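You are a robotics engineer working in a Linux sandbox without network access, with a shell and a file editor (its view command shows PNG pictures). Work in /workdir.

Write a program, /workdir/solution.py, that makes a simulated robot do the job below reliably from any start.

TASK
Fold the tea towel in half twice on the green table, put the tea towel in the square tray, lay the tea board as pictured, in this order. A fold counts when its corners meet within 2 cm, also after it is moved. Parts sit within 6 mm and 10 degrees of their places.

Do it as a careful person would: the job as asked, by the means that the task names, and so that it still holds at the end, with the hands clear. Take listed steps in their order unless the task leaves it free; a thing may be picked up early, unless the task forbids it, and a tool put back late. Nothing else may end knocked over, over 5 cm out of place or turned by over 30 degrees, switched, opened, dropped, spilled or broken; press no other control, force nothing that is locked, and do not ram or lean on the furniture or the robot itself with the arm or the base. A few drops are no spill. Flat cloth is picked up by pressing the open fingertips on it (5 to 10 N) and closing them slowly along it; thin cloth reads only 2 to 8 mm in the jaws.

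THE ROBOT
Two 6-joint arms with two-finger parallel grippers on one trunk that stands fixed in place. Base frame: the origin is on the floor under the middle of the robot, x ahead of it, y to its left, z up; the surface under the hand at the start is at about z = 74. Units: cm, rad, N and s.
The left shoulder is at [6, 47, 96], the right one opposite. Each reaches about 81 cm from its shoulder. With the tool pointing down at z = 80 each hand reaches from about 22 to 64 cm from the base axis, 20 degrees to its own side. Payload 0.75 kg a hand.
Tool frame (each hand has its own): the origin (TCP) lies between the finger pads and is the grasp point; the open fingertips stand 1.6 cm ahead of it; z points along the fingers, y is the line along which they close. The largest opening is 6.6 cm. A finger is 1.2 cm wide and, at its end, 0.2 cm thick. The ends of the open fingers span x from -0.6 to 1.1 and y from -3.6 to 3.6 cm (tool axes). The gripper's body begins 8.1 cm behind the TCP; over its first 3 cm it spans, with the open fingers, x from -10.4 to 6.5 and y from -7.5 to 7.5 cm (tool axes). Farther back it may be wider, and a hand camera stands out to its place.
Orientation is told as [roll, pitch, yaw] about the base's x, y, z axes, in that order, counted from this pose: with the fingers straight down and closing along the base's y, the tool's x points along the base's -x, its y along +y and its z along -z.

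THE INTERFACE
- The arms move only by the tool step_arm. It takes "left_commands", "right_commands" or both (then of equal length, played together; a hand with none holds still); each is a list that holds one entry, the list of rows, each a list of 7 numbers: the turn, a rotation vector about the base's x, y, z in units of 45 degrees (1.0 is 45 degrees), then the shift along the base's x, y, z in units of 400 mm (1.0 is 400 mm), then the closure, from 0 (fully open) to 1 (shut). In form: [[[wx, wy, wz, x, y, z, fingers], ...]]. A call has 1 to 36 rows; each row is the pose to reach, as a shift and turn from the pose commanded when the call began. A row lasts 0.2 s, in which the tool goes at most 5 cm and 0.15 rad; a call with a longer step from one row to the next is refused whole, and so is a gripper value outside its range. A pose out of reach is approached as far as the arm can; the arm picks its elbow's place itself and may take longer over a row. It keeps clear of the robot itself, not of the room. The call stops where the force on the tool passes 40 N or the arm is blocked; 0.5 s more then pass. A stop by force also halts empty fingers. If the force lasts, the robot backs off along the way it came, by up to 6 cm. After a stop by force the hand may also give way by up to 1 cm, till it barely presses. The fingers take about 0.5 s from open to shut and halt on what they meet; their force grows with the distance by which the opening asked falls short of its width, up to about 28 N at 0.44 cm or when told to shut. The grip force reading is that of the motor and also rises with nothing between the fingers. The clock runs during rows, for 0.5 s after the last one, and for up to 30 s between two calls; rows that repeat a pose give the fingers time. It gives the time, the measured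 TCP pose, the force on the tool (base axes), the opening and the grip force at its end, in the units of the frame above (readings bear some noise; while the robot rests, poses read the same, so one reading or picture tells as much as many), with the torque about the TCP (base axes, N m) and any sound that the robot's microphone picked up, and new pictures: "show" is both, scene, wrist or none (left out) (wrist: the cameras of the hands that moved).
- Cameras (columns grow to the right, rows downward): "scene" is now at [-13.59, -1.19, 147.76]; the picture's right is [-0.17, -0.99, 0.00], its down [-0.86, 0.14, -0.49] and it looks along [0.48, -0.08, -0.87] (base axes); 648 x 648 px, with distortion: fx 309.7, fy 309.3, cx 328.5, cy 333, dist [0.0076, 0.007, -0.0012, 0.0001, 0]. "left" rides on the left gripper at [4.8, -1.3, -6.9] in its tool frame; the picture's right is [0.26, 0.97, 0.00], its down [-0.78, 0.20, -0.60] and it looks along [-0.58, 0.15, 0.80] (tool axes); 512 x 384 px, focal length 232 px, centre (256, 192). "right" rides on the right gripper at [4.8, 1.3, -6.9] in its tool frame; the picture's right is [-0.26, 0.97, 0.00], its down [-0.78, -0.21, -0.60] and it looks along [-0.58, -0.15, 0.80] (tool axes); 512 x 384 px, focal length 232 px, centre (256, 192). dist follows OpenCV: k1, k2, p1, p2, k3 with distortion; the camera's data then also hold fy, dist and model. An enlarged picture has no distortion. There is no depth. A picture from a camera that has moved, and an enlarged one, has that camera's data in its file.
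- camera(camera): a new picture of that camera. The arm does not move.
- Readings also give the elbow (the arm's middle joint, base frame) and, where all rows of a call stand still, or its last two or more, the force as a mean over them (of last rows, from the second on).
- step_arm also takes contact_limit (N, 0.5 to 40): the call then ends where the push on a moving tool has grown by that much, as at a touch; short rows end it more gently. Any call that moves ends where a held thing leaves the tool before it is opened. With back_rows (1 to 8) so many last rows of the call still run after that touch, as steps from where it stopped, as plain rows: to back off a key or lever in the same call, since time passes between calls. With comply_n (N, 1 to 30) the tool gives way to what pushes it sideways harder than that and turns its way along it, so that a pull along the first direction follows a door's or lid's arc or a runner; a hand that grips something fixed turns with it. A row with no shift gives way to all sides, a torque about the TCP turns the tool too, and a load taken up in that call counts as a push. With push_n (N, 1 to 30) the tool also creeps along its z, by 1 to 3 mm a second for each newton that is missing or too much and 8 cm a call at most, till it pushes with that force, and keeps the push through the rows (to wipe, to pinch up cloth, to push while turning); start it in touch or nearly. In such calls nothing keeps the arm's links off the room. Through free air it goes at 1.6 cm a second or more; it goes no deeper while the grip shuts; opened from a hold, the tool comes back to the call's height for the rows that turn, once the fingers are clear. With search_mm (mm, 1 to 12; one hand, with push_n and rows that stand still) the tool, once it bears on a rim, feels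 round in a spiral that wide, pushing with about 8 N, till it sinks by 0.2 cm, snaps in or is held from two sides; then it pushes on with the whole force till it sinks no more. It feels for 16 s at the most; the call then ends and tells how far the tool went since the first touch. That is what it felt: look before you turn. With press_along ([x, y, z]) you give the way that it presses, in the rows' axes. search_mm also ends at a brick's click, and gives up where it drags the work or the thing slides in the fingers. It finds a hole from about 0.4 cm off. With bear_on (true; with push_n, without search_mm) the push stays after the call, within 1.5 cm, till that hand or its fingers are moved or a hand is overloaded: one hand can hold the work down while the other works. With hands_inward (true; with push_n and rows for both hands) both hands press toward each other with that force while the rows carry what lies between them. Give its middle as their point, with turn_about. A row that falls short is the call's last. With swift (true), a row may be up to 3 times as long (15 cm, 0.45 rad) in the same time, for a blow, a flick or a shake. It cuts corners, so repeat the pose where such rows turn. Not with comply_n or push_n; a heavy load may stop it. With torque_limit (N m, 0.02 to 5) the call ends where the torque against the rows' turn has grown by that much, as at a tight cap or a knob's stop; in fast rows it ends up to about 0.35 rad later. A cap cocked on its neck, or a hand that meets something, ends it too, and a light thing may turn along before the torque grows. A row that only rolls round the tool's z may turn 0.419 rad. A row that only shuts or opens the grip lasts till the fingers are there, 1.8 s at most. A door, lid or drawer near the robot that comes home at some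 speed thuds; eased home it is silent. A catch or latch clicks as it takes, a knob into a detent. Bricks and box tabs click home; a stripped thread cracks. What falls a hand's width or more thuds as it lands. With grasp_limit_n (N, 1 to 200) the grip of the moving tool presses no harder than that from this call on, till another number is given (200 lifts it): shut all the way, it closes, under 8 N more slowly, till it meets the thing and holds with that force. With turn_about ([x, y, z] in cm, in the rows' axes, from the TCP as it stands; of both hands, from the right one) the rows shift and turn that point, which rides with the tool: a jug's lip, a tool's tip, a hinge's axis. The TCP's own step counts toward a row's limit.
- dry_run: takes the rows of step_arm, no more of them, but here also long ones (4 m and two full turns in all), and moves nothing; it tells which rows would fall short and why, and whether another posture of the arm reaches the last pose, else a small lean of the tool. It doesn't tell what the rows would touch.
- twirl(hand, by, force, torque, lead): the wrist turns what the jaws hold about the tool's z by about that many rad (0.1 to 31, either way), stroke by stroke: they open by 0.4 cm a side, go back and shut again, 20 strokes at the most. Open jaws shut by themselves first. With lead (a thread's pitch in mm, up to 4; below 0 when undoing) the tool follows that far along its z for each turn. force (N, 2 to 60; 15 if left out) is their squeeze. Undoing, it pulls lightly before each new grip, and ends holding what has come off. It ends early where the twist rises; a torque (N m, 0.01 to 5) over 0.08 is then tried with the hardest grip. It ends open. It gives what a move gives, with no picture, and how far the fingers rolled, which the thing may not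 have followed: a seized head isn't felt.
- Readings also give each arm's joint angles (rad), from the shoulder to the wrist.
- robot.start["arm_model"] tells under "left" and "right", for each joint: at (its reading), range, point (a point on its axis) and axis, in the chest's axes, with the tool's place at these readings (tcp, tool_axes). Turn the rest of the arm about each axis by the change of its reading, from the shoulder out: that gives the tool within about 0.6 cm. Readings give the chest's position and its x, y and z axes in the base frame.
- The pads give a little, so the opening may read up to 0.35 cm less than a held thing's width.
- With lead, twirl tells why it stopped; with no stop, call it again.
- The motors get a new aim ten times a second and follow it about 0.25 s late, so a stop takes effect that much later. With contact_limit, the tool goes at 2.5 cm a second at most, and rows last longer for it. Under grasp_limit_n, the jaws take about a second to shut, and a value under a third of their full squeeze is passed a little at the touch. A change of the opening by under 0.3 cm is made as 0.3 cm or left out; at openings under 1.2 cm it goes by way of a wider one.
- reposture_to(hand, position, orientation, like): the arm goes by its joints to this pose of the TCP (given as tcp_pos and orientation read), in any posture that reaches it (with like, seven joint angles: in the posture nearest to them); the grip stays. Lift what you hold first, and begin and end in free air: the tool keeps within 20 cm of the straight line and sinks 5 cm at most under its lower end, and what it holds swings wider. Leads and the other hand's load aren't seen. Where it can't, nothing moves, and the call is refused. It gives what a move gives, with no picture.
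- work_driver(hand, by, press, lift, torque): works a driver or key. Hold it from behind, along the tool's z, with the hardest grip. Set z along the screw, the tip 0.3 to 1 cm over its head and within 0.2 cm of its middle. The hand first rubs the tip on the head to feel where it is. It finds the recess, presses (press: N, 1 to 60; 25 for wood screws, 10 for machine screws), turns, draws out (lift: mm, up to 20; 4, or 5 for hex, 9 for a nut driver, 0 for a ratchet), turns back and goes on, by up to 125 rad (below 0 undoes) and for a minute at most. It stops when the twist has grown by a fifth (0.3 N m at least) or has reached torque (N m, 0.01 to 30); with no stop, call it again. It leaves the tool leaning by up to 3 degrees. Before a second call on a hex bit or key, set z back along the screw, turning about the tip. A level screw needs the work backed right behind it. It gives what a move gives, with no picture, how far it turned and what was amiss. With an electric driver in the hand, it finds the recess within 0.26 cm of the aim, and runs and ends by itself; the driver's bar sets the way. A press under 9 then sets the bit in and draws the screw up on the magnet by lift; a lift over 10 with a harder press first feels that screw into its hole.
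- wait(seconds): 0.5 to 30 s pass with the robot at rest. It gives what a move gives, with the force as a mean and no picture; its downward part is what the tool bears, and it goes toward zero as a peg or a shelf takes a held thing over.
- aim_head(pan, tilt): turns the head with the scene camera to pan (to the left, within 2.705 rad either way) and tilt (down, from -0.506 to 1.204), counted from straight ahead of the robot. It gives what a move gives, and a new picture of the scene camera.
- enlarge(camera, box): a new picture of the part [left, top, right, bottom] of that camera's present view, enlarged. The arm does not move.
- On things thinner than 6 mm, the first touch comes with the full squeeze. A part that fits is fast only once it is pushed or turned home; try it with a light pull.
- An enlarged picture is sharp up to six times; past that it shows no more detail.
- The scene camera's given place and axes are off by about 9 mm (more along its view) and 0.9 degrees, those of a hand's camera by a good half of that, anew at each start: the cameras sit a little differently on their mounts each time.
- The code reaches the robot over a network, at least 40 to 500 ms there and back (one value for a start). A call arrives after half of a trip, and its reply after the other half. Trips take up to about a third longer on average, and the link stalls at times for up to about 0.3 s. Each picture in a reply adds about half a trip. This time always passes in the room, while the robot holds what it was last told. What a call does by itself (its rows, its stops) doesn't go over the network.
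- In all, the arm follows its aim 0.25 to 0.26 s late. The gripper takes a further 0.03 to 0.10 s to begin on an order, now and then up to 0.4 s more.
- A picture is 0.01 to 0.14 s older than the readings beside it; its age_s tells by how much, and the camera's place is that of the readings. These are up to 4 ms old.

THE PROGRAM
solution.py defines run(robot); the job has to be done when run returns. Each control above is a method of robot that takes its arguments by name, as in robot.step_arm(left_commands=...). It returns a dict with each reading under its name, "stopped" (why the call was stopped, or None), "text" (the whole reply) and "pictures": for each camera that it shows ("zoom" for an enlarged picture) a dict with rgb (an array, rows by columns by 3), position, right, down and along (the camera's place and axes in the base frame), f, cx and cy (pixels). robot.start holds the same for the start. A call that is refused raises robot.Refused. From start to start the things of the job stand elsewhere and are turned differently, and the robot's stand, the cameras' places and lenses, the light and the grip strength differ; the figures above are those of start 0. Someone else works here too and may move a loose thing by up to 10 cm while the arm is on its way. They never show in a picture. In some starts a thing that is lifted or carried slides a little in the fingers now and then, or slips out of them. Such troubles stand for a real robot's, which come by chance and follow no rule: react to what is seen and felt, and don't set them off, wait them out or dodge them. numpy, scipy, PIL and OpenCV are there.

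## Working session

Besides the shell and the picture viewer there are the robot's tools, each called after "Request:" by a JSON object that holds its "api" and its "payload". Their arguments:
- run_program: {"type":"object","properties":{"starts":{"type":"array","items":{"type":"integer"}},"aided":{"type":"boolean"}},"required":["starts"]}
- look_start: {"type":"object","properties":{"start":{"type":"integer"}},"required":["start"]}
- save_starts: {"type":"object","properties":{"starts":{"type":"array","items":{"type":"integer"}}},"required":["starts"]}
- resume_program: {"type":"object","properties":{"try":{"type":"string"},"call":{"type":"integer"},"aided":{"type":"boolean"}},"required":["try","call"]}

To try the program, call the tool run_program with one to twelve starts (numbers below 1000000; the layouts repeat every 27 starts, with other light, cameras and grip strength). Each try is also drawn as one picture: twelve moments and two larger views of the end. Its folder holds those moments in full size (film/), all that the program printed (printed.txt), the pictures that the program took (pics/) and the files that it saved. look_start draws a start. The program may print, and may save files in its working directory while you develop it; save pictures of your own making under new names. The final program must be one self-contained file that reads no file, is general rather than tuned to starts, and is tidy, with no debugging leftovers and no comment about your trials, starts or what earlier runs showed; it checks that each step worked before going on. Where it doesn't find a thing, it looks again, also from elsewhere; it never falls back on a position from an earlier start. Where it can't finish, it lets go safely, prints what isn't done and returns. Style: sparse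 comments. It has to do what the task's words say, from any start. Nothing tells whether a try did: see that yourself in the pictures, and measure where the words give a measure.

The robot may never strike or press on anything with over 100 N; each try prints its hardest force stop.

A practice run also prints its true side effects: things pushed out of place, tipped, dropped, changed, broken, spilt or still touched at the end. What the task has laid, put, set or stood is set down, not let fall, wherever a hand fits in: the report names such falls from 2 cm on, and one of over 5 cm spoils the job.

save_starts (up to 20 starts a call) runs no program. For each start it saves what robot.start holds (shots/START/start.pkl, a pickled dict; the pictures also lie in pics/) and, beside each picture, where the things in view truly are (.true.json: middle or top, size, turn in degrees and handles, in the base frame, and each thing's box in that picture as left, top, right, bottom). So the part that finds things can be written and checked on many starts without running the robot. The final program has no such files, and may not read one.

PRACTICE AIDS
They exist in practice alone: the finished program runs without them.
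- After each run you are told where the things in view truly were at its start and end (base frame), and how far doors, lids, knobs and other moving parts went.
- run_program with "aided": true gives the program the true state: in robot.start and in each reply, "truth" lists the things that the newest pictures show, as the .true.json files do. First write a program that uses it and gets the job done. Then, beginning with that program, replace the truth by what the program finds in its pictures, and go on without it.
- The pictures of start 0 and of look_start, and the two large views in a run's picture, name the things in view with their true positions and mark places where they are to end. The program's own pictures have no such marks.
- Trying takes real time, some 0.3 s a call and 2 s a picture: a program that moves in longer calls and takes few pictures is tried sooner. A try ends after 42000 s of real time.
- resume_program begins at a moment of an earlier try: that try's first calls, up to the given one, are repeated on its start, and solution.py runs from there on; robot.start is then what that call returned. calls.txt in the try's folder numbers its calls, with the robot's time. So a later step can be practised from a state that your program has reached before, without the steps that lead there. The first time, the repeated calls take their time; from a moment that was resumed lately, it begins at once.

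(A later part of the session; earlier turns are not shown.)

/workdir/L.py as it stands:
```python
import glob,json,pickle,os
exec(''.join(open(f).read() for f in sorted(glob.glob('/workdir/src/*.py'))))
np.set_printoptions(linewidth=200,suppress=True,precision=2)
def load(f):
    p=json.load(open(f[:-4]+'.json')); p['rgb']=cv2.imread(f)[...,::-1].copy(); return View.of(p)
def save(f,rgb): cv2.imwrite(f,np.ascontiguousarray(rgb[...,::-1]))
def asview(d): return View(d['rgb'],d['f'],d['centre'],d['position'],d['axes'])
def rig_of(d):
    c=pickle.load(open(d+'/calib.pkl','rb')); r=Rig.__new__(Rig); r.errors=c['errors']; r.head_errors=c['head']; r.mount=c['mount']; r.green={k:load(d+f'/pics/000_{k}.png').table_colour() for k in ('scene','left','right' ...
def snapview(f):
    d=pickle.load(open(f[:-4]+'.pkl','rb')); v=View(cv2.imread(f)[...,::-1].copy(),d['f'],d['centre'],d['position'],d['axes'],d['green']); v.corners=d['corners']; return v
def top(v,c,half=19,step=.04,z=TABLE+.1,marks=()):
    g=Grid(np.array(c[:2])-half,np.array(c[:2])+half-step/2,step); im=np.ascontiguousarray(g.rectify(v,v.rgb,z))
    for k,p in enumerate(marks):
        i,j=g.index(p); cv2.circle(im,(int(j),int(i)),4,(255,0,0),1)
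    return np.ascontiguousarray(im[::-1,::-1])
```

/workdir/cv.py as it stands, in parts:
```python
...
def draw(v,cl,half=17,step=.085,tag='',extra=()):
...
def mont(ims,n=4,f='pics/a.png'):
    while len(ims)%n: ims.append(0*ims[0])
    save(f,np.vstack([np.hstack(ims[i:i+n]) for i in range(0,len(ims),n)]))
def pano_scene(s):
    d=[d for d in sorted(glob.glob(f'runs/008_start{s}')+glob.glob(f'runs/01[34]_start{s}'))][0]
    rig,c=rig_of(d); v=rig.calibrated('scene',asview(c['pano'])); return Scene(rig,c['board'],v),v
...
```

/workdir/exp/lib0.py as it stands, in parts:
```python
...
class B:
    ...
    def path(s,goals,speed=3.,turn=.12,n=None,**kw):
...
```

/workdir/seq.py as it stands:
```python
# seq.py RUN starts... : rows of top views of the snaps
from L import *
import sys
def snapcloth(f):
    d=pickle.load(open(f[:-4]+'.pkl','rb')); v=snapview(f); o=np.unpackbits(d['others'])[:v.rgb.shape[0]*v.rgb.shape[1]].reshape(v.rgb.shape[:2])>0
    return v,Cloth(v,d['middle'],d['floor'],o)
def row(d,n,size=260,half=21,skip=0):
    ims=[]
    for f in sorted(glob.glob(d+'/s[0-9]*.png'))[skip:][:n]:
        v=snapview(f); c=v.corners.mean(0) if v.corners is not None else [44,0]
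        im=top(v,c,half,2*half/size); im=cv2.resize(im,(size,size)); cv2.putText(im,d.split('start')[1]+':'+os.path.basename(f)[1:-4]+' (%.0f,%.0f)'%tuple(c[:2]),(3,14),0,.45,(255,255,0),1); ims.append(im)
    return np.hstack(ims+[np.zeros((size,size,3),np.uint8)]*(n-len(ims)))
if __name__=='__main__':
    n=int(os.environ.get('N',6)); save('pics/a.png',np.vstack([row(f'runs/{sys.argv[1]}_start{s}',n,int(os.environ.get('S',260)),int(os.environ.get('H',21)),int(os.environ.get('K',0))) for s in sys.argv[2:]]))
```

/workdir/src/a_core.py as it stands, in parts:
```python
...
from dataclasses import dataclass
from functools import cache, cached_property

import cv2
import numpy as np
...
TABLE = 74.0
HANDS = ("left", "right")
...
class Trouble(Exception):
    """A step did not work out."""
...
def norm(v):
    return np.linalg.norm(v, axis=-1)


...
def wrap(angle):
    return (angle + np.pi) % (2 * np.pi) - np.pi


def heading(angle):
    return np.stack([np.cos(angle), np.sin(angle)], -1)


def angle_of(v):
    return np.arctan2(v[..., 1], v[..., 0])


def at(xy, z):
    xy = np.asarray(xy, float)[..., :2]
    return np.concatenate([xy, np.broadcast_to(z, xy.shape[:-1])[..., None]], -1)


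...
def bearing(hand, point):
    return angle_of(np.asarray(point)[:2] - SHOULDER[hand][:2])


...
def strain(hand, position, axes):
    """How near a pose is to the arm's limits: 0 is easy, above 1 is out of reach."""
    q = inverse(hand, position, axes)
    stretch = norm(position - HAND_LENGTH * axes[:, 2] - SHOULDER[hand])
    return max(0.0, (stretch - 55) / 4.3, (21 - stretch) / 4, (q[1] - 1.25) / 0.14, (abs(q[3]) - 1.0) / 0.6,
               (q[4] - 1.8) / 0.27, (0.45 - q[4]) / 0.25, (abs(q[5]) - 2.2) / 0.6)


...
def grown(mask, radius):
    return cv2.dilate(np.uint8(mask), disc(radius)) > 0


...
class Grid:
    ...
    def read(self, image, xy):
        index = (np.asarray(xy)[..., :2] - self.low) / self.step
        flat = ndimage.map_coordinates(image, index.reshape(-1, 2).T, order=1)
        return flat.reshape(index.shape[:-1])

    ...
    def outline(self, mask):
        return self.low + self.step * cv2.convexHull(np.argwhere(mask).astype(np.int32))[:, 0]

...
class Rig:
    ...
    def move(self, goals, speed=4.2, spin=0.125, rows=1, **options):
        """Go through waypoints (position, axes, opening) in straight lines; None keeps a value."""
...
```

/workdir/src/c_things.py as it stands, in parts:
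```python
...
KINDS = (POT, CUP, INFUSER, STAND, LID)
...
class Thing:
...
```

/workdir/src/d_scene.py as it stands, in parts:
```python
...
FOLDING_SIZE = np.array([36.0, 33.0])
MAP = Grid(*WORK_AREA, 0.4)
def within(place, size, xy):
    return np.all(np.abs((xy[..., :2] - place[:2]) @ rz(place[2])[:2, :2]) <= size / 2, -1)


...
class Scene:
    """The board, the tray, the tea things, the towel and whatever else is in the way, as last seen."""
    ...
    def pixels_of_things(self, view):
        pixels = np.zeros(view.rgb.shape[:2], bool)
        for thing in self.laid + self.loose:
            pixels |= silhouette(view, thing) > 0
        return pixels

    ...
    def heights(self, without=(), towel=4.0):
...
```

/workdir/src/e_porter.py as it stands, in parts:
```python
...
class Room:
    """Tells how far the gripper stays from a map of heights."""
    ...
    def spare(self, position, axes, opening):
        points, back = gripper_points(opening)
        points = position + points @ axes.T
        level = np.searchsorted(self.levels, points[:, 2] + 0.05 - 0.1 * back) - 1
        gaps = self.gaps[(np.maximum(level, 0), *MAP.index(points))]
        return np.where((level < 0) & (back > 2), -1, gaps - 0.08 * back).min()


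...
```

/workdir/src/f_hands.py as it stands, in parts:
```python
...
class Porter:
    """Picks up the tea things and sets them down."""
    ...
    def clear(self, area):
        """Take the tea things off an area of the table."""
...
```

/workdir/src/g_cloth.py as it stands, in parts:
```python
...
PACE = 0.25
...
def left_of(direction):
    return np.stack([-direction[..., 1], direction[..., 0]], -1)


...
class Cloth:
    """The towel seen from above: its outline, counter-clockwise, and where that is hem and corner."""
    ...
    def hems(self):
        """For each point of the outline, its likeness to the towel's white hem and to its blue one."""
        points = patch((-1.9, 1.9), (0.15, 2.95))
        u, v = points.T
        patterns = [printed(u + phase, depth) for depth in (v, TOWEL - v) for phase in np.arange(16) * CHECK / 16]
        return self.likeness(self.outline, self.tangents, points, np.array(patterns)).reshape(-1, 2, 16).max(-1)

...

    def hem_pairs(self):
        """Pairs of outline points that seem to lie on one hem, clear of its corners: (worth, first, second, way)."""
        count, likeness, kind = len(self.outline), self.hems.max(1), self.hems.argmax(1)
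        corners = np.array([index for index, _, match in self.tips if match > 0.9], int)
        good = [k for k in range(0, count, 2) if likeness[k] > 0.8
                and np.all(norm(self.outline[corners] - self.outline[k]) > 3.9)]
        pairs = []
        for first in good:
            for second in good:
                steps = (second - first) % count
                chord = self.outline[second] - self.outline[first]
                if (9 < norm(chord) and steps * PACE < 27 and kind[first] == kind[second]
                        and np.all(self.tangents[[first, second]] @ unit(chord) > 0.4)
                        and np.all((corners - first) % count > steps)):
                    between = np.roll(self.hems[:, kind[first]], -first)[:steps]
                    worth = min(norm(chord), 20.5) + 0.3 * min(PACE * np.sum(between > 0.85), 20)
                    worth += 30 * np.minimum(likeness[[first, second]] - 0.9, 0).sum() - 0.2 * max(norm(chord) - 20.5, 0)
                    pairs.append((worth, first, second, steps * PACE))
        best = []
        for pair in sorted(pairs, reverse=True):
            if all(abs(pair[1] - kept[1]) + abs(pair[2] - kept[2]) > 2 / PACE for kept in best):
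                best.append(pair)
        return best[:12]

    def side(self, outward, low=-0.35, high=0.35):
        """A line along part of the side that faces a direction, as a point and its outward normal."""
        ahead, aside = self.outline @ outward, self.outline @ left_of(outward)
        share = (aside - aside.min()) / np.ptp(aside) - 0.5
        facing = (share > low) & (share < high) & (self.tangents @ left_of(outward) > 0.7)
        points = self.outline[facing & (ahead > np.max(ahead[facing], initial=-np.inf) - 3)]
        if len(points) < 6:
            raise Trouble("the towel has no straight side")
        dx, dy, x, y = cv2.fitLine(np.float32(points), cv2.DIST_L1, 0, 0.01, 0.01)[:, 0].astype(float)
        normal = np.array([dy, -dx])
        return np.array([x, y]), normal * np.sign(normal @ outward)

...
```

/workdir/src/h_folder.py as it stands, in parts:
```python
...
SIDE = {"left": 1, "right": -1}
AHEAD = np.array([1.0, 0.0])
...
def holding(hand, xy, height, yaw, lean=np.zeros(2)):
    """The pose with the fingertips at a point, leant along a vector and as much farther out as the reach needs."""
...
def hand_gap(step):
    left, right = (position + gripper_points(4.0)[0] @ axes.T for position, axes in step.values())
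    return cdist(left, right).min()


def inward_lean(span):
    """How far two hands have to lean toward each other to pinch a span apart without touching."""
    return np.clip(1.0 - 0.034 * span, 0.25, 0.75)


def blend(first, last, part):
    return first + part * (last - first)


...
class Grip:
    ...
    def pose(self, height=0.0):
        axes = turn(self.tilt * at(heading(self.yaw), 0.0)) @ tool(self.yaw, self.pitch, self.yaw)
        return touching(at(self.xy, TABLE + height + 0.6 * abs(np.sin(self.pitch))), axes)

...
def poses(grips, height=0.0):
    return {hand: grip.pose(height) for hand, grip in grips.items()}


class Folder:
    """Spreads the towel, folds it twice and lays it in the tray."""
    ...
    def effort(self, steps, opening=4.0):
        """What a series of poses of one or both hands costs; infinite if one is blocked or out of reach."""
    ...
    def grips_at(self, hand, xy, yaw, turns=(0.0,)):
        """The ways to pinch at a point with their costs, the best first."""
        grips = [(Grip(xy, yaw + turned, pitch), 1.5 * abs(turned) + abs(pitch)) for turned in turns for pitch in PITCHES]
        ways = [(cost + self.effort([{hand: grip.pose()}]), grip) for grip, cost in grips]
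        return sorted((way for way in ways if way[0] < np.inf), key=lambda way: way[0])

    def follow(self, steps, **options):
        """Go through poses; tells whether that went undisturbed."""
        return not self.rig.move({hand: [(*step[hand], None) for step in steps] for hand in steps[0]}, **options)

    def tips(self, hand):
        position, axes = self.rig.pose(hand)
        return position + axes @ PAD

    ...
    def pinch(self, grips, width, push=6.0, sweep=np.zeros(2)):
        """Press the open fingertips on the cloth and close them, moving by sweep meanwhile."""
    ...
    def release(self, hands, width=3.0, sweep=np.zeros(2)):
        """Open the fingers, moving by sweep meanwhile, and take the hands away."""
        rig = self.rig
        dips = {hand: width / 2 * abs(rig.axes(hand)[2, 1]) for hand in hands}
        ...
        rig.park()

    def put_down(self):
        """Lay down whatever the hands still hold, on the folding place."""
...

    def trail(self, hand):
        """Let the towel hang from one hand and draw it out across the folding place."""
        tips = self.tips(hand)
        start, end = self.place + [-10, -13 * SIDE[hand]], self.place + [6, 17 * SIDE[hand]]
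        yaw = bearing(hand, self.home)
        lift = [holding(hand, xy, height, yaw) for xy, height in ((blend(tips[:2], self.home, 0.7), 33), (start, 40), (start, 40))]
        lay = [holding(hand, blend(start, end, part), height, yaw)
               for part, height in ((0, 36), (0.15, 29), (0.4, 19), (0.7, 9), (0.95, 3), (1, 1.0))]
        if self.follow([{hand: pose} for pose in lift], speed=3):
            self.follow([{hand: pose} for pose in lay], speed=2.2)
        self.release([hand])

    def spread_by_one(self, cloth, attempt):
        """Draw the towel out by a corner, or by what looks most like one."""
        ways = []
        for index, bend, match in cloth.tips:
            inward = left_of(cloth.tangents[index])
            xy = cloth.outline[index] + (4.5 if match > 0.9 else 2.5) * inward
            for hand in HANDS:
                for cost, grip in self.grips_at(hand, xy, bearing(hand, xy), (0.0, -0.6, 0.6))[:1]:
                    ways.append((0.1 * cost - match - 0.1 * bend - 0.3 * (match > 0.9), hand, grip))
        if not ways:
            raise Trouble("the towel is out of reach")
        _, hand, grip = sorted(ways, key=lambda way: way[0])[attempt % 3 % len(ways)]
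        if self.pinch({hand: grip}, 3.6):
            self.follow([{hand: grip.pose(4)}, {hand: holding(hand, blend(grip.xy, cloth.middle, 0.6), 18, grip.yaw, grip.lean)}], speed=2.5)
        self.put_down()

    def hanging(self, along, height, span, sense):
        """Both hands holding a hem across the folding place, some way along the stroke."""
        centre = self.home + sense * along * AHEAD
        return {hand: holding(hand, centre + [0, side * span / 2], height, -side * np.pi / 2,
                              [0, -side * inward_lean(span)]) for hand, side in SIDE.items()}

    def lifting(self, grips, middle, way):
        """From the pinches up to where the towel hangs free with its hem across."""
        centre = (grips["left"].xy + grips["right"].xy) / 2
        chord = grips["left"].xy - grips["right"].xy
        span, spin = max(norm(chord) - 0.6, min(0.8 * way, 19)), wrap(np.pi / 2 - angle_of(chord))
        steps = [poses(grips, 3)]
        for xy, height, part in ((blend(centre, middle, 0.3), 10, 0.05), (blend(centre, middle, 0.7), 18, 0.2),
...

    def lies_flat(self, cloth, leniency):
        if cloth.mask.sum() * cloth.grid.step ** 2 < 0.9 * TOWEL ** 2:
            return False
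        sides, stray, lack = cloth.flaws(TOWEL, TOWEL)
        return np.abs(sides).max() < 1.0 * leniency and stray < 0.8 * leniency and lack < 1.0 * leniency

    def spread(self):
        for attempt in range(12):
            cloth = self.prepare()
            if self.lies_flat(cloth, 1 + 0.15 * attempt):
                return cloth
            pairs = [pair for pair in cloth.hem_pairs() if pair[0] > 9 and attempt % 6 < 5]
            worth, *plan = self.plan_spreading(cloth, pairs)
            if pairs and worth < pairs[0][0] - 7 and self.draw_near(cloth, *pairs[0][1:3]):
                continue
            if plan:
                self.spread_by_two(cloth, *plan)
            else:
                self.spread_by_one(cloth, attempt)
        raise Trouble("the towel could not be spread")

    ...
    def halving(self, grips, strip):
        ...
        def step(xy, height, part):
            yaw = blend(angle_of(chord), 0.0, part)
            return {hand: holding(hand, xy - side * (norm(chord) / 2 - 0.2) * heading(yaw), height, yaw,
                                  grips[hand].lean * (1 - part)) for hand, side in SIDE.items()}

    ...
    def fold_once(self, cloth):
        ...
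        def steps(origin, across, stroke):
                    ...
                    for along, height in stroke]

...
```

View /workdir/pics/b.png

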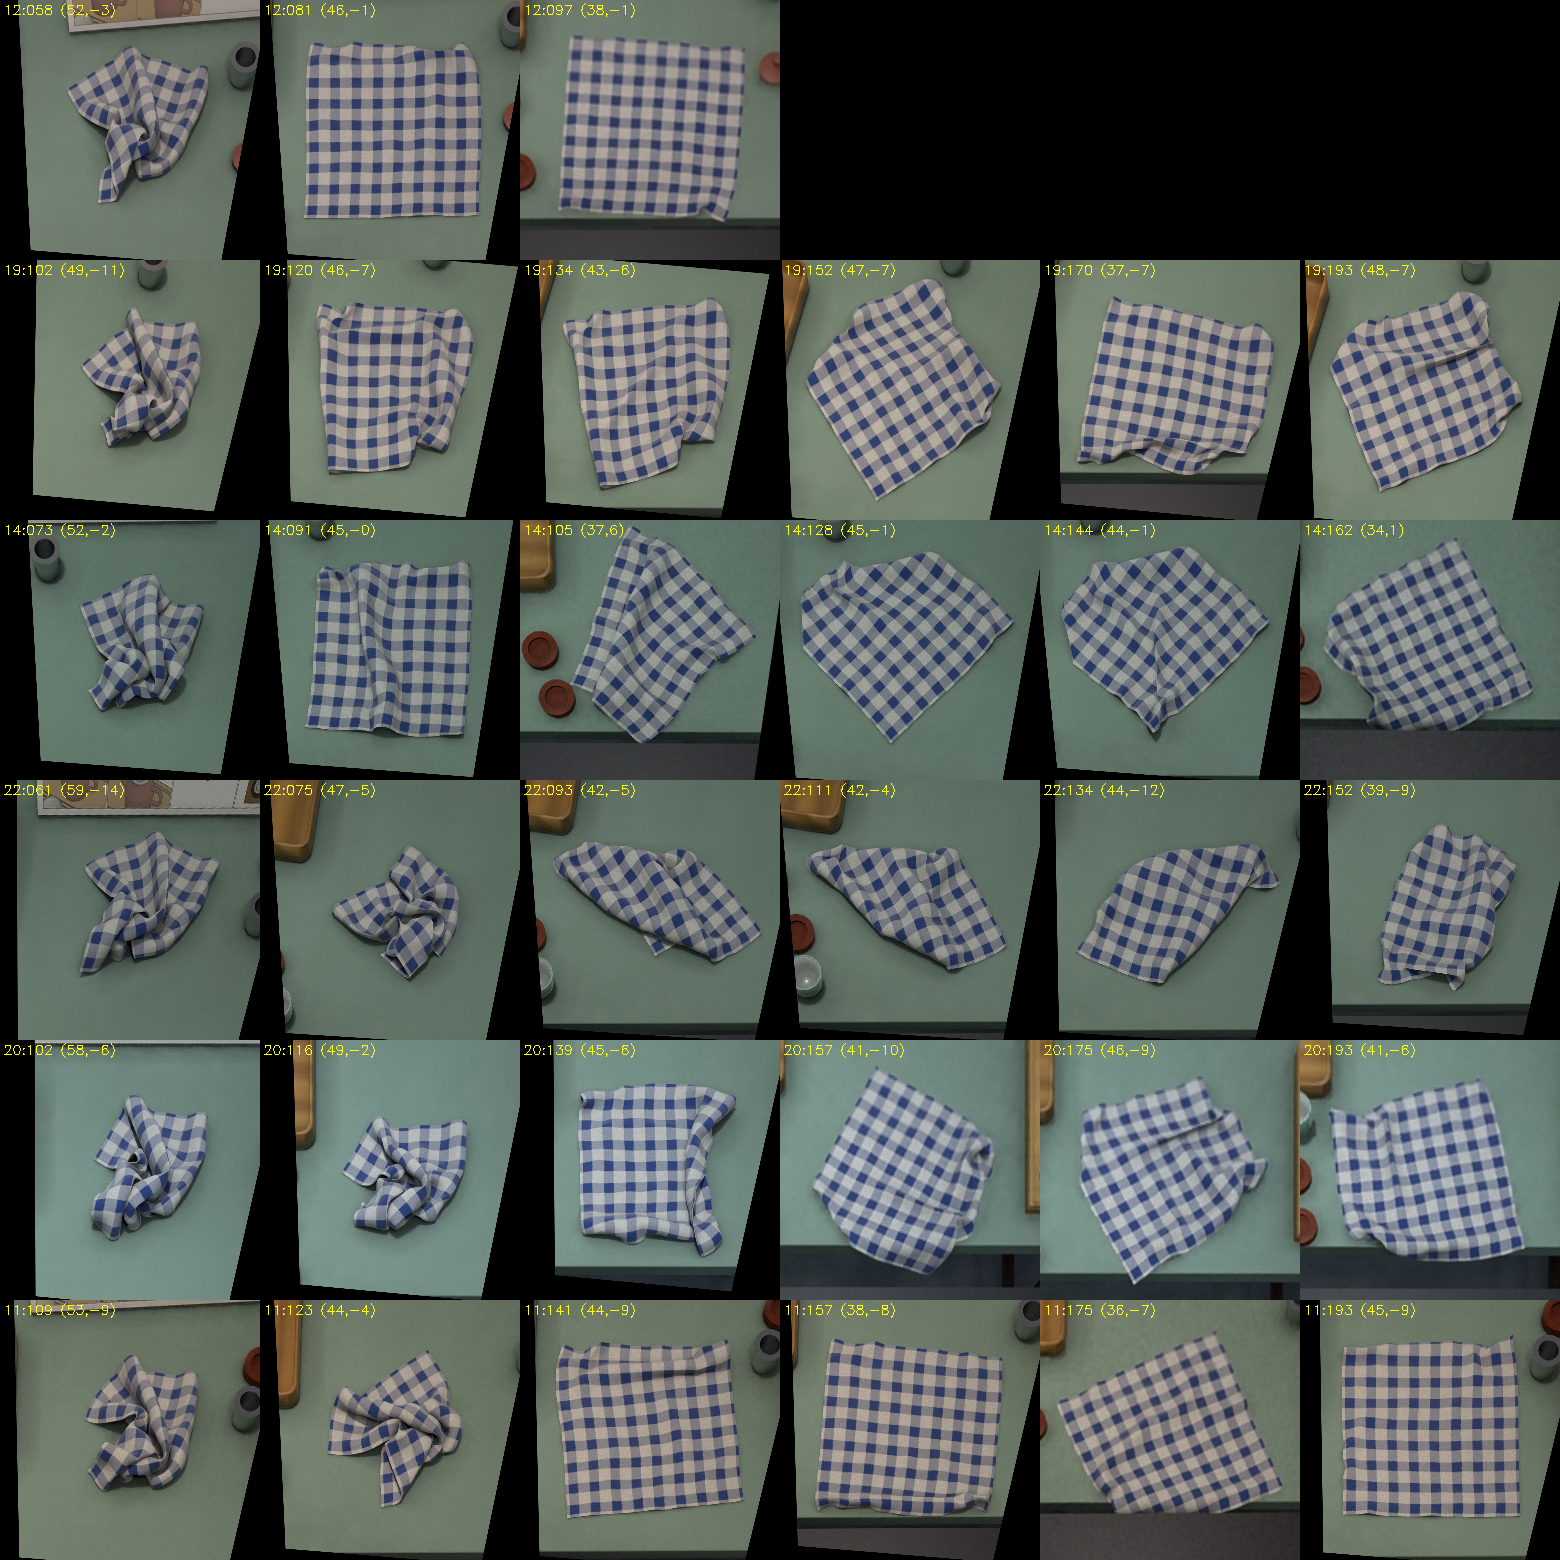

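View /workdir/pics/a.png

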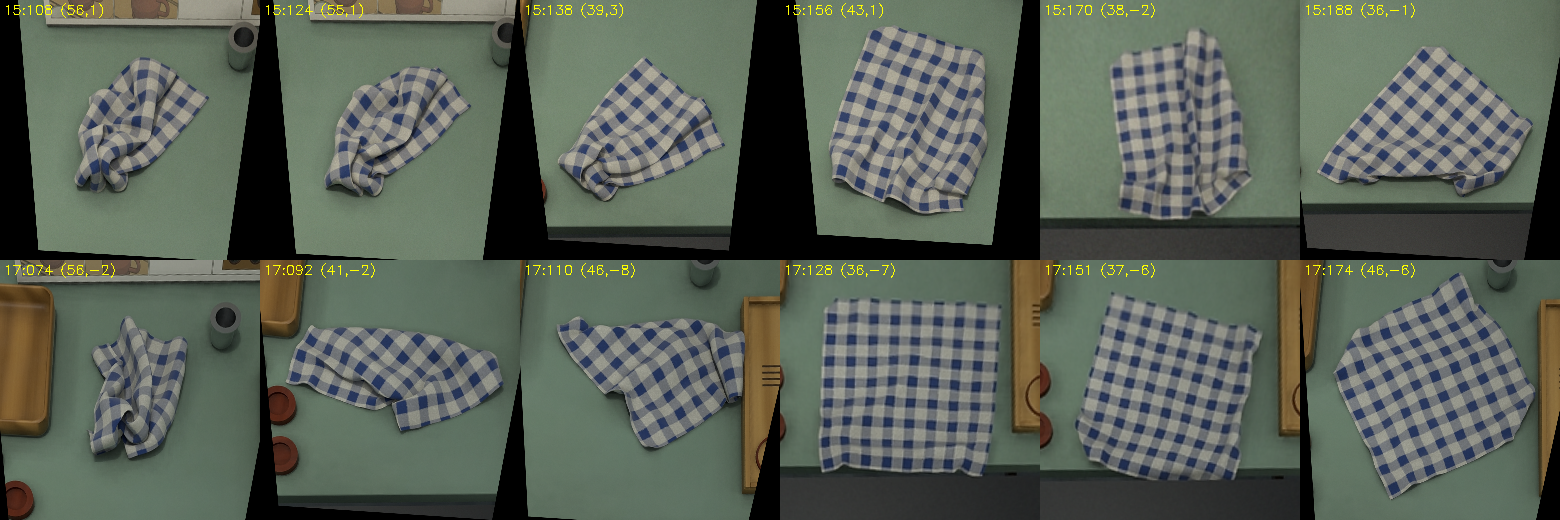

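```bash
cd /workdir
for s in 17 22; do echo == $s; grep -v -e adjust -e '^scene' -e gauge -e STATE -e set_aside -e lies_flat -e flaws -e stretch -e 'force on the tool changed' runs/025_start$s/log.txt | sed 's/array//g; s/np.float64//g; s/<<run_path>.Cloth object at [0-9a-fx]*>//' | cut -c1-200; done; grep -h flaws runs/025_start1[12]/log.txt | sed 's/array//g; s/np.float64//g' | cut -c1-200
cat > off.py <<'E'
from seq import *
class R0:
    n=0;t=0
def offline(d,name):
    D=pickle.load(open(f'{d}/{name}.pkl','rb')); S=Scene.__new__(Scene); S.__dict__.update(D['scene']); S.loose,S.laid=[[Thing(KINDS[k],f,y,p) for k,f,y,p in D[n]] for n in('loose','laid')]
    F=Folder.__new__(Folder); F.scene=S; F.place=D['place']; F.home=F.place-2.3*AHEAD; F.room=Room(S.heights(towel=0)); F.rig=None
    f=[f for f in sorted(glob.glob(d+'/s[0-9]*.png')) if int(os.path.basename(f)[1:4])<D['n']][-1]
    v,cl=snapcloth(f); return F,v,cl
def why(F,steps,o=3.0):
    print('  strain',[round(float(max(strain(h,*p) for h,p in st.items())),1) for st in steps]); print('  spare',[round(float(min(F.room.spare(*p,o) for p in st.values())),1) for st in steps])
    if len(steps[0])==2: print('  gap',[round(float(hand_gap(st)),1) for st in steps])
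E
cat > t.py <<'E'
from off import *
F,v,cl=offline('runs/025_start11','st6')
h=F.halving
def hv(grips,strip):
    lift,lay=h(grips,strip)
    if abs(strip[1]-F.home[1])<.1: print(grips); why(F,[poses(grips)]+lift+lay)
    return lift,lay
F.halving=hv; F.put_down=lambda:None; print(F.fold_once(cl))
E
python3 t.py
```

```text
== 17
zone [43.2 -5.6]
#74 t=102.4 rt=204 SNAP [[49.3, 5.0, 0.7], [49.3, -5.1, 0.1], [62.2, -8.7, 0.1], [63.3, 1.4, 0.6]] top 80.0
   plan [] -inf ()
#80 t=119.6 pinch True [('left', ([47.68,  2.5 ]), -47, 22, 'tip-aim', ([ 0.33, -0.6 ,  0.47]), 0.28)]
#82-87 t=138.5 rt=412 trail left -> None
#81-87 t=138.5 rt=412 put_down  -> None
#75-87 t=138.5 rt=412 spread_by_one  0 -> None
#92 t=139.4 rt=422 SNAP [[42.1, 15.3, 0.2], [38.2, -8.2, 0.1], [41.1, -17.6, 0.1], [41.3, 4.6, 0.1]] top 77.1
   plan [20.0, 19.2, 18.6] 18.8 (1, 25.0)
#98 t=157.2 pinch True [('left', ([43.94, 12.49]), -14, 0, 'tip-aim', ([0.27, 0.07, 0.17]), 0.16), ('right', ([47.82, -5.79]), 81, 22, 'tip-aim', ([0.5 , 0.49, 0.4 ]), 0.6)]
#110 t=180.3 rt=669 SNAP [[56.3, 6.5, 0.4], [36.1, -8.1, 1.4], [45.5, -19.2, 0.2], [45.4, -12.6, 0.1]] top 77.3
   plan [24.5, 23.6, 23.5] 20.5 (-1, 22.5)
#116 t=202.4 pinch True [('left', ([54.69,  4.03]), -184, -30, 'tip-aim', ([ 0.45, -0.11,  0.54]), 0.21), ('right', ([39.01, -8.32]), 36, 22, 'tip-aim', ([0.42, 0.67, 0.37]), 0.21)]
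#128 t=226.2 rt=912 SNAP [[22.8, 7.5, 0.4], [22.2, -18.3, -0.5], [49.6, -21.6, 0.1], [49.3, 5.4, 0.1]] top 75.4
   plan [26.5, 26.5, 26.5] 23.7 (-1, 26.5)
#139 t=254.7 pinch True [('left', ([43.02,  5.1 ]), 207, 12, 'tip-aim', ([ 0.51, -0.54,  0.26]), 0.21), ('right', ([25.27,  1.51]), 81, 22, 'tip-aim', ([0.29, 0.8 , 0.31]), 0.62)]
#151 t=279.4 rt=1194 SNAP [[22.2, -15.1, -4.8], [43.5, -18.6, 0.1], [52.6, 3.7, 0.1], [27.9, 7.4, 1.0]] top 76.1
   plan [25.7, 25.7, 25.5] 24.2 (1, 26.5)
#162 t=305.9 pinch True [('left', ([34.51,  6.16]), -13, 12, 'tip-aim', ([ 0.38, -0.71,  0.28]), 0.53), ('right', ([48.12, -3.82]), 74, 22, 'tip-aim', ([0.55, 0.48, 0.37]), 0.21)]
#174 t=328.6 rt=1416 SNAP [[28.7, 0.9, 0.1], [42.7, -19.5, 0.1], [63.6, -10.5, 0.2], [50.1, 6.7, 1.1]] top 76.0
== 22
zone [ 44.  -10.4]
#61 t=84.6 rt=166 SNAP [[47.9, -5.9, 1.2], [54.9, -19.1, 0.1], [66.0, -24.7, 0.1], [65.7, -6.7, 0.1]] top 79.8
   plan [16.1, 14.4, 14.3] -inf ()
#62-70 t=105.8 rt=236 draw_near  18 82 -> True
#75 t=106.8 rt=246 SNAP [[39.7, -4.0, 0.1], [46.1, -13.6, 0.1], [54.8, -7.1, 0.4], [47.2, 2.9, 0.1]] top 79.0
   plan [13.3, 11.5, 10.5] -inf ()
#76-76 t=109.6 rt=248 draw_near  60 112 -> False
#81 t=124.6 pinch True [('left', ([46.65,  1.3 ]), -48, 22, 'tip-aim', ([ 0.19, -0.47,  0.4 ]), 0.23)]
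#83-88 t=143.6 rt=422 trail left -> None
#82-88 t=143.6 rt=422 put_down  -> None
#76-88 t=143.6 rt=422 spread_by_one  1 -> None
#93 t=144.6 rt=431 SNAP [[34.9, -6.0, 0.2], [38.8, -23.3, 0.2], [45.8, -2.0, 0.1], [50.4, 10.5, 0.1]] top 78.4
   plan [] -inf ()
#99 t=156.7 pinch True [('left', ([50.97,  4.42]), -43, 22, 'tip-aim', ([ 0.43, -0.55,  0.29]), 0.27)]
#101-106 t=176.0 rt=589 trail left -> None
#100-106 t=176.0 rt=589 put_down  -> None
#94-106 t=176.0 rt=589 spread_by_one  2 -> None
#111 t=177.0 rt=599 SNAP [[39.5, -2.2, 0.1], [36.3, -19.4, 0.4], [42.5, -6.5, 1.4], [50.7, 12.9, 0.1]] top 77.7
   plan [] -inf ()
#122 t=197.7 pinch True [('right', ([ 37.64, -15.05]), 45, 0, 'tip-aim', ([ 0.12, -0.11,  0.18]), 0.23)]
#124-129 t=215.6 rt=781 trail right -> None
#123-129 t=215.6 rt=781 put_down  -> None
#112-129 t=215.6 rt=781 spread_by_one  3 -> None
#134 t=216.6 rt=791 SNAP [[44.1, -9.5, 0.1], [47.8, -30.0, 0.1], [45.5, -12.2, 2.8], [36.9, 2.9, 0.1]] top 77.2
   plan [14.5, 11.6, 11.3] 12.5 (-1, 16.5)
#140 t=233.3 pinch True [('left', ([36.82, -1.57]), -111, 48, 'tip-aim', ([ 0.38, -0.53,  0.51]), 0.16), ('right', ([ 37.23, -13.6 ]), 133, 0, 'tip-aim', ([0.16, 0.25, 0.22]), 0.2)]
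#152 t=257.5 rt=1011 SNAP [[35.4, -9.1, 0.1], [44.4, -15.8, 0.1], [49.7, -11.2, 0.1], [28.1, -0.7, 0.1]] top 77.4
   flaws (([-13.71, -12.14, -11.48,  -6.99]), (5.357803948725793), (4.182400805077784)) corners [[44.7, -2.1], [44.0, -16.8], [60.0, -19.9], [66.2, -4.0]]
   flaws (([-11.63,   2.14,   3.03, -13.87]), (7.21277246527227), (16.803726795085893)) corners [[33.1, -5.4], [44.9, -17.4], [71.9, -2.9], [41.8, 6.4]]
   flaws (([-0.32, -3.59, -0.  , -0.05]), (1.3605314741472894), (1.6471517098387667)) corners [[29.6, 4.3], [32.3, -23.7], [57.1, -21.3], [57.9, 7.2]]
   flaws (([-0.15, -2.04,  0.01, -1.43]), (1.9548185234425426), (1.6640148618855728)) corners [[26.1, 7.1], [23.8, -21.1], [50.1, -23.5], [53.1, 4.9]]
   flaws (([ 1.28,  3.55,  0.82, -8.61]), (2.5194363482308773), (3.930198442278919)) corners [[22.7, 3.3], [22.8, -26.5], [52.3, -14.0], [40.2, 12.7]]
   flaws (([-0.14,  0.04, -0.07, -0.89]), (1.079601825479176), (0.7379478874222789)) corners [[30.9, 5.0], [30.6, -23.4], [59.1, -22.9], [58.5, 5.5]]
   flaws (([-13.32,  -2.27,   0.25,  -9.5 ]), (5.6419238829426686), (11.792731192025746)) corners [[41.6, 0.1], [48.3, -13.5], [74.3, -16.9], [59.1, 7.5]]
   flaws (([-0.39, -2.02, -0.34,  0.48]), (1.1954644775955083), (1.3559044590017582)) corners [[31.4, 12.7], [32.1, -15.4], [58.6, -15.4], [60.4, 12.7]]
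   flaws (([ 0.  , -0.74,  0.52,  0.33]), (0.9630391217164211), (1.0709760823150847)) corners [[24.7, 13.4], [23.3, -15.1], [50.9, -17.4], [53.4, 11.6]]
{'left': Grip(xy=array([45.08,  3.72]), yaw=np.float64(-1.5654719262126666), pitch=np.float64(0.20943951023931956), tilt=0.0), 'right': Grip(xy=array([ 44.97, -21.67]), yaw=np.float64(-1.5654719262126666), pitch=np.float64(0.0), tilt=0.0)}
  strain [0.1, 0.1, 0.3, 0.5, 0.2, 0.0, 0.1, 0.5, 0.5, 0.5, 0.5, 0.5, 0.5, 0.5, 0.5, 0.5, 0.5, 0.5, 0.5, 0.5, 0.5]
  spare [4.5, 6.0, 18.3, 18.3, 17.2, 15.5, 13.9, 11.3, 9.9, 9.5, 9.1, 9.5, 9.9, 10.9, 10.9, 10.9, 10.6, 8.7, 6.7, 5.5, 5.5]
  gap [10.0, 9.6, 9.6, 9.8, 9.2, 8.8, 8.4, 8.0, 7.1, 6.1, 4.5, 2.7, 1.3, 1.3, 1.3, 1.3, 0.7, 2.3, 5.3, 7.2, 7.3]
False
```

```bash
cd /workdir; python3 - <<'E'
p='src/g_cloth.py'; s=open(p).read()
a=s.index('    def hem_pairs(self):'); b=s.index('    def side(self')
s=s[:a]+'''    def pairs(self):
        """Pairs of outline points to lift the towel by, the best first: (worth, first, second, known to be taut).

        Points on a hem are better than points on a fold, and best if they lie on the same hem.
        """
        count, likeness, kind = len(self.outline), self.hems.max(1), self.hems.argmax(1)
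        corners = np.array([index for index, _, match in self.tips if match > 0.9], int)
        usable = np.flatnonzero(np.all(cdist(self.outline, self.outline[corners]) > 3.9, 1))[::2]
        first, second = (index.ravel() for index in np.meshgrid(usable, usable))
        chord, steps = self.outline[second] - self.outline[first], (second - first) % count
        length, hem = norm(chord), np.clip((likeness - 0.72) / 0.18, 0, 1)
        askew = sum(np.abs(wrap(angle_of(self.tangents[index]) - angle_of(chord))) for index in (first, second))
        hemmed = np.cumsum(np.tile(likeness > 0.85, 2)) * PACE
        hemmed = hemmed[first + steps] - hemmed[first]
        same = ((kind[first] == kind[second]) & (steps * PACE < 27)
                & np.all((corners - first[:, None]) % count > steps[:, None], 1))
        straight = np.clip(1.2 - askew, 0, 1)
        worth = (0.5 * np.minimum(length, 41 - length) + 5 * (hem[first] + hem[second])
                 + same * hem[first] * hem[second] * (3 + straight * (5 + 0.3 * np.minimum(hemmed, 20))))
        worth[(length < 9) | (length > 26) | (2 * steps > count)] = -np.inf
        taut = same & (straight == 1) & (hemmed > length - 2)
        while worth.max(initial=-np.inf) > -np.inf:
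            best = np.argmax(worth)
            yield worth[best], first[best], second[best], taut[best]
            worth[np.abs(first - first[best]) + np.abs(second - second[best]) < 2.5 / PACE] = -np.inf

'''+s[b:]
open(p,'w').write(s)

p='src/h_folder.py'; s=open(p).read()
a=s.index('    def trail(self, hand):'); b=s.index('    def lies_flat(self')
s=s[:a]+'''    def trail(self, hand):
        """Let the towel hang from one hand and draw it out across the folding place."""
        yaw = bearing(hand, self.place)
        lift = [{hand: holding(hand, blend(self.tips(hand)[:2], self.place, 0.7), 33, yaw)}]
        strokes = [[{hand: holding(hand, self.place + along * direction, height, yaw)}
                    for along, height in ((-12, 38), (-12, 38), (-9, 29), (-1, 19), (7, 9), (11, 4), (11, 1.5))]
                   for direction in heading(np.arange(0.4, 6.3, np.pi / 4))]
        if self.follow(lift, speed=3):
            self.follow(min(strokes, key=self.effort), speed=2.2)
        self.release([hand])

    def spread_by_one(self, cloth, attempt):
        """Draw the towel out by a corner, or by what looks most like one."""
        ways = []
        for index, bend, match in cloth.tips:
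            xy = cloth.outline[index] + (4.5 if match > 0.9 else 2.5) * left_of(cloth.tangents[index])
            for hand in HANDS:
                for cost, grip in self.grips_at(hand, xy, bearing(hand, xy), (0.0, -0.6, 0.6))[:1]:
                    ways.append((0.1 * cost - match - 0.1 * bend - 0.3 * (match > 0.9), hand, grip))
        if not ways:
            raise Trouble("the towel is out of reach")
        _, hand, grip = sorted(ways, key=lambda way: way[0])[attempt % 3 % len(ways)]
        if self.pinch({hand: grip}, 3.6):
            above = holding(hand, blend(grip.xy, cloth.middle, 0.6), 18, grip.yaw, grip.lean)
            self.follow([{hand: grip.pose(4)}, {hand: above}], speed=2.5)
        self.put_down()

    def hanging(self, ahead, height, span):
        """Both hands holding the towel across the folding place, some way ahead of its middle."""
        return {hand: holding(hand, self.place + [ahead, side * span / 2], height, -side * np.pi / 2,
                              [0, -side * inward_lean(span)]) for hand, side in SIDE.items()}

    def lifting(self, grips, middle):
        """From the pinches up to where the towel hangs free, across the folding place."""
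        centre = (grips["left"].xy + grips["right"].xy) / 2
        chord = grips["left"].xy - grips["right"].xy
        span, spin = norm(chord) - 0.6, wrap(np.pi / 2 - angle_of(chord))
        steps = [poses(grips, 3)]
        for xy, height, part in ((blend(centre, middle, 0.3), 10, 0.05), (blend(centre, middle, 0.7), 18, 0.2),
                                 (blend(middle, self.place, 0.2), 24, 0.4), (blend(middle, self.place, 0.5), 28, 0.6),
                                 (blend(middle, self.place, 0.8), 30, 0.8), (self.place, 30, 1.0)):
            across = heading(angle_of(chord) + part * spin)
            steps.append({})
            for hand, side in SIDE.items():
                grip = grips[hand]
                yaw = grip.yaw + part * (spin + wrap(-side * np.pi / 2 - spin - grip.yaw))
                lean = blend(grip.lean, -side * inward_lean(span) * across, min(1, 2 * part))
                steps[-1][hand] = holding(hand, xy + side * span / 2 * across, height, yaw, lean)
        return steps

    def laying(self, span, sense):
        """The stroke that lays the hanging towel down, cut short where the hands do not reach; None if they never do."""
        stroke = ((-17, 30), (-17, 30), (-16, 27.5), (-12.5, 24.5), (-7.5, 21), (-1, 16.5), (5, 11.5), (9.5, 6.5),
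                  (12, 3.5), (12, 0.9))
        for most in (17, 15, 12, 10, 8, 6, 4):
            nearer = min(17 - most, 2) * (sense < 0)
            steps = [self.hanging(min(sense * along - nearer, most), height, span) for along, height in stroke]
            if self.effort(steps, 3.0) < np.inf:
                return steps
        return None

    def plan_spreading(self, cloth):
        """The best way to lift the towel with both hands: the grips, the sense of the stroke, whether it is taut."""
        @cache
        def ways(hand, index, sector):
            xy = cloth.outline[index] + 2.1 * left_of(cloth.tangents[index])
            return self.grips_at(hand, xy, sector * 0.05, (0.0, -0.25, 0.25, -0.5, 0.5))[:16]

        best, plan = -np.inf, None
        for worth, first, second, taut in islice(cloth.pairs(), 120):
            if worth < best + 2:
                break
            along = angle_of(cloth.outline[second] - cloth.outline[first])
            yaws = along + np.clip(wrap(angle_of(cloth.tangents[[first, second]]) - along), -0.5, 0.5) + [0, np.pi]
            for sense, hands in ((1, HANDS[::-1]), (-1, HANDS)):
                if sense * np.sin(along) < -0.2:
                    continue
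                choices = [ways(hand, index, round(yaw / 0.05)) for hand, index, yaw in zip(hands, (first, second), yaws)]
                both = sorted(((a + b, dict(sorted(zip(hands, (one, two))))) for a, one in choices[0] for b, two in choices[1]),
                              key=lambda way: way[0])
                for cost, grips in islice((way for way in both if hand_gap(poses(way[1])) > 2.8), 3):
                    cost += self.effort(self.lifting(grips, cloth.middle), 0.5)
                    if worth - cost > best:
                        best, plan = worth - cost, (grips, sense, taut)
        return plan

    def span(self):
        return norm(self.tips("left") - self.tips("right"))

    def stretch(self):
        """Draw the hands apart by turns till the cloth between them is taut."""
        for hand in HANDS * 4:
            before = self.span()
            if before > 24 or not all(map(self.holds, HANDS)):
                break
            self.rig.move({hand: [(None, None, None)]}, rows=6, push_n=2, press_along=[0, SIDE[hand], 0])
            if self.span() < before + 0.7:
                break

    def spread_by_two(self, cloth, grips, sense, taut):
        """Lift the towel with both hands and lay it down in one stroke that smooths it."""
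        if self.pinch(grips, 3.4) and self.follow(self.lifting(grips, cloth.middle), speed=2.5, spin=0.1):
            if not taut:
                self.stretch()
            stroke = self.laying(self.span() - 0.8 * (not taut), sense)
            if stroke and all(map(self.holds, HANDS)) and self.follow(stroke, speed=2.2):
                return self.release(HANDS)
        return self.put_down()

'''+s[b:]
a=s.index('            pairs = [pair for pair in cloth.hem_pairs()'); b=s.index('            if plan:\n')
s=s[:a]+'            plan = self.plan_spreading(cloth)\n'+s[b:]
s=s.replace('''                                  grips[hand].lean * (1 - part)) for hand, side in SIDE.items()}''','''                                  blend(grips[hand].lean, 0.4 * (side > 0) * heading(yaw), part))
                    for hand, side in SIDE.items()}''')
open(p,'w').write(s)
p='src/a_core.py'; s=open(p).read()
s=s.replace("from functools import cache, cached_property\n","from functools import cache, cached_property\nfrom itertools import islice\n")
open(p,'w').write(s)
E
cat > tp.py <<'E'
from cv import *
from off import *
import sys
ims=[]
def one(F,v,cl,tag,half=17):
    t0=time.time(); pl=F.plan_spreading(cl); ex=[]; dt=time.time()-t0
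    top=next(cl.pairs()); ex.append((cl.outline[top[1]],cl.outline[top[2]],(255,0,255)))
    if pl:
        g,sense,taut=pl
        ex+=[(q.xy-1.7*left_of(heading(q.yaw)),q.xy+1.7*left_of(heading(q.yaw)),(255,128,0) if h=='left' else (0,255,0)) for h,q in g.items()]
    print(tag,round(top[0],1),pl and ([(round(np.degrees(q.yaw)),round(np.degrees(q.pitch))) for q in pl[0].values()],sense,bool(taut)),round(dt,1))
    ims.append(draw(v,cl,half,half/160,tag=tag,extra=ex))
for s in (1,11,13,15,17,19,20,22,14,4):
    S,v=pano_scene(s); P=Porter(None,S); S.survey=lambda:None
    cl=Cloth(v,MAP.xy[S.towel].mean(0),TABLE,grown(S.pixels_of_things(v),3))
    def carry(t,p,pl): t.foot=p.foot; return True
    P.carry=carry; F=Folder(None,S,P); P.clear(within(at(F.place,0.),FOLDING_SIZE,MAP.xy)); F.room=Room(S.heights(towel=0))
    one(F,v,cl,str(s))
for s,k in ((19,2),(19,4),(19,5),(14,2),(14,4),(22,3),(22,6),(20,3),(20,5),(11,3),(11,4),(15,4),(15,6),(17,2),(17,4)):
    one(*offline(f'runs/025_start{s}',f'st{k}'),f'{s}.{k}',21)
mont(ims,5)
E
python3 tp.py; python3 t.py
```

```text
1 18.5 ([(-57, 36), (180, -22)], -1, False) 0.3
11 19.6 ([(-63, 36), (186, -30)], -1, False) 0.1
13 20.1 ([(321, 48), (54, 12)], 1, False) 0.8
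15 19.5 ([(329, 22), (63, 42)], 1, False) 0.2
17 16.4 ([(-54, 36), (198, -30)], -1, False) 0.3
19 21.9 ([(312, 48), (92, 36)], 1, False) 0.1
20 21.0 ([(-72, 36), (180, -30)], -1, False) 0.2
22 22.2 ([(-69, 48), (169, -30)], -1, False) 0.4
14 19.3 ([(307, 42), (80, 36)], 1, False) 0.1
4 17.4 ([(269, 48), (17, 22)], 1, False) 0.1
19.2 23.7 ([(-34, 48), (160, 12)], -1, False) 0.2
19.4 31.2 ([(-57, 22), (132, 42)], -1, True) 0.2
19.5 34.0 ([(266, 30), (80, 12)], 1, False) 0.2
14.2 34.2 ([(-95, 30), (95, 12)], -1, False) 0.5
14.4 33.2 ([(-46, 22), (143, 22)], -1, True) 0.1
22.3 17.1 ([(307, 12), (69, 30)], 1, False) 0.1
22.6 26.3 ([(347, 42), (158, 0)], 1, False) 0.2
20.3 29.3 ([(307, 42), (83, 42)], 1, False) 0.8
20.5 29.7 ([(-198, -30), (20, 22)], -1, False) 0.3
11.3 34.0 ([(-86, 12), (97, 22)], -1, True) 0.2
11.4 34.0 ([(272, 42), (77, 12)], 1, True) 0.4
15.4 29.8 ([(-115, 30), (97, 30)], -1, False) 0.2
15.6 33.6 ([(321, 12), (100, 30)], 1, False) 0.1
17.2 23.0 ([(-152, 22), (29, 0)], -1, False) 0.1
17.4 34.2 ([(272, 30), (86, 12)], 1, True) 0.3
{'left': Grip(xy=array([45.08,  3.72]), yaw=np.float64(-1.5654719262126666), pitch=np.float64(0.20943951023931956), tilt=0.0), 'right': Grip(xy=array([ 44.97, -21.67]), yaw=np.float64(-1.5654719262126666), pitch=np.float64(0.0), tilt=0.0)}
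  strain [0.1, 0.1, 0.3, 0.5, 0.0, 0.0, 0.1, 0.5, 0.5, 0.5, 0.5, 0.5, 0.5, 0.5, 0.5, 0.5, 0.5, 0.5, 0.5, 0.5, 0.5]
  spare [4.5, 6.0, 18.3, 18.3, 17.2, 15.5, 13.9, 11.3, 9.9, 9.5, 9.1, 9.5, 9.9, 10.9, 10.9, 10.9, 10.6, 8.7, 6.7, 5.5, 5.5]
  gap [10.0, 9.6, 9.6, 9.8, 9.9, 10.1, 10.3, 10.6, 10.4, 9.9, 9.1, 8.4, 7.0, 5.3, 5.3, 5.3, 5.8, 8.6, 11.2, 13.1, 13.2]Traceback (most recent call last):
  File "/workdir/t.py", line 8, in <module>
    F.halving=hv; F.put_down=lambda:None; print(F.fold_once(cl))
                                                ~~~~~~~~~~~^^^^
  File "<string>", line 1816, in fold_once
  File "<string>", line 1615, in pinch
  File "<string>", line 1603, in hover
AttributeError: 'NoneType' object has no attribute 'move'
```

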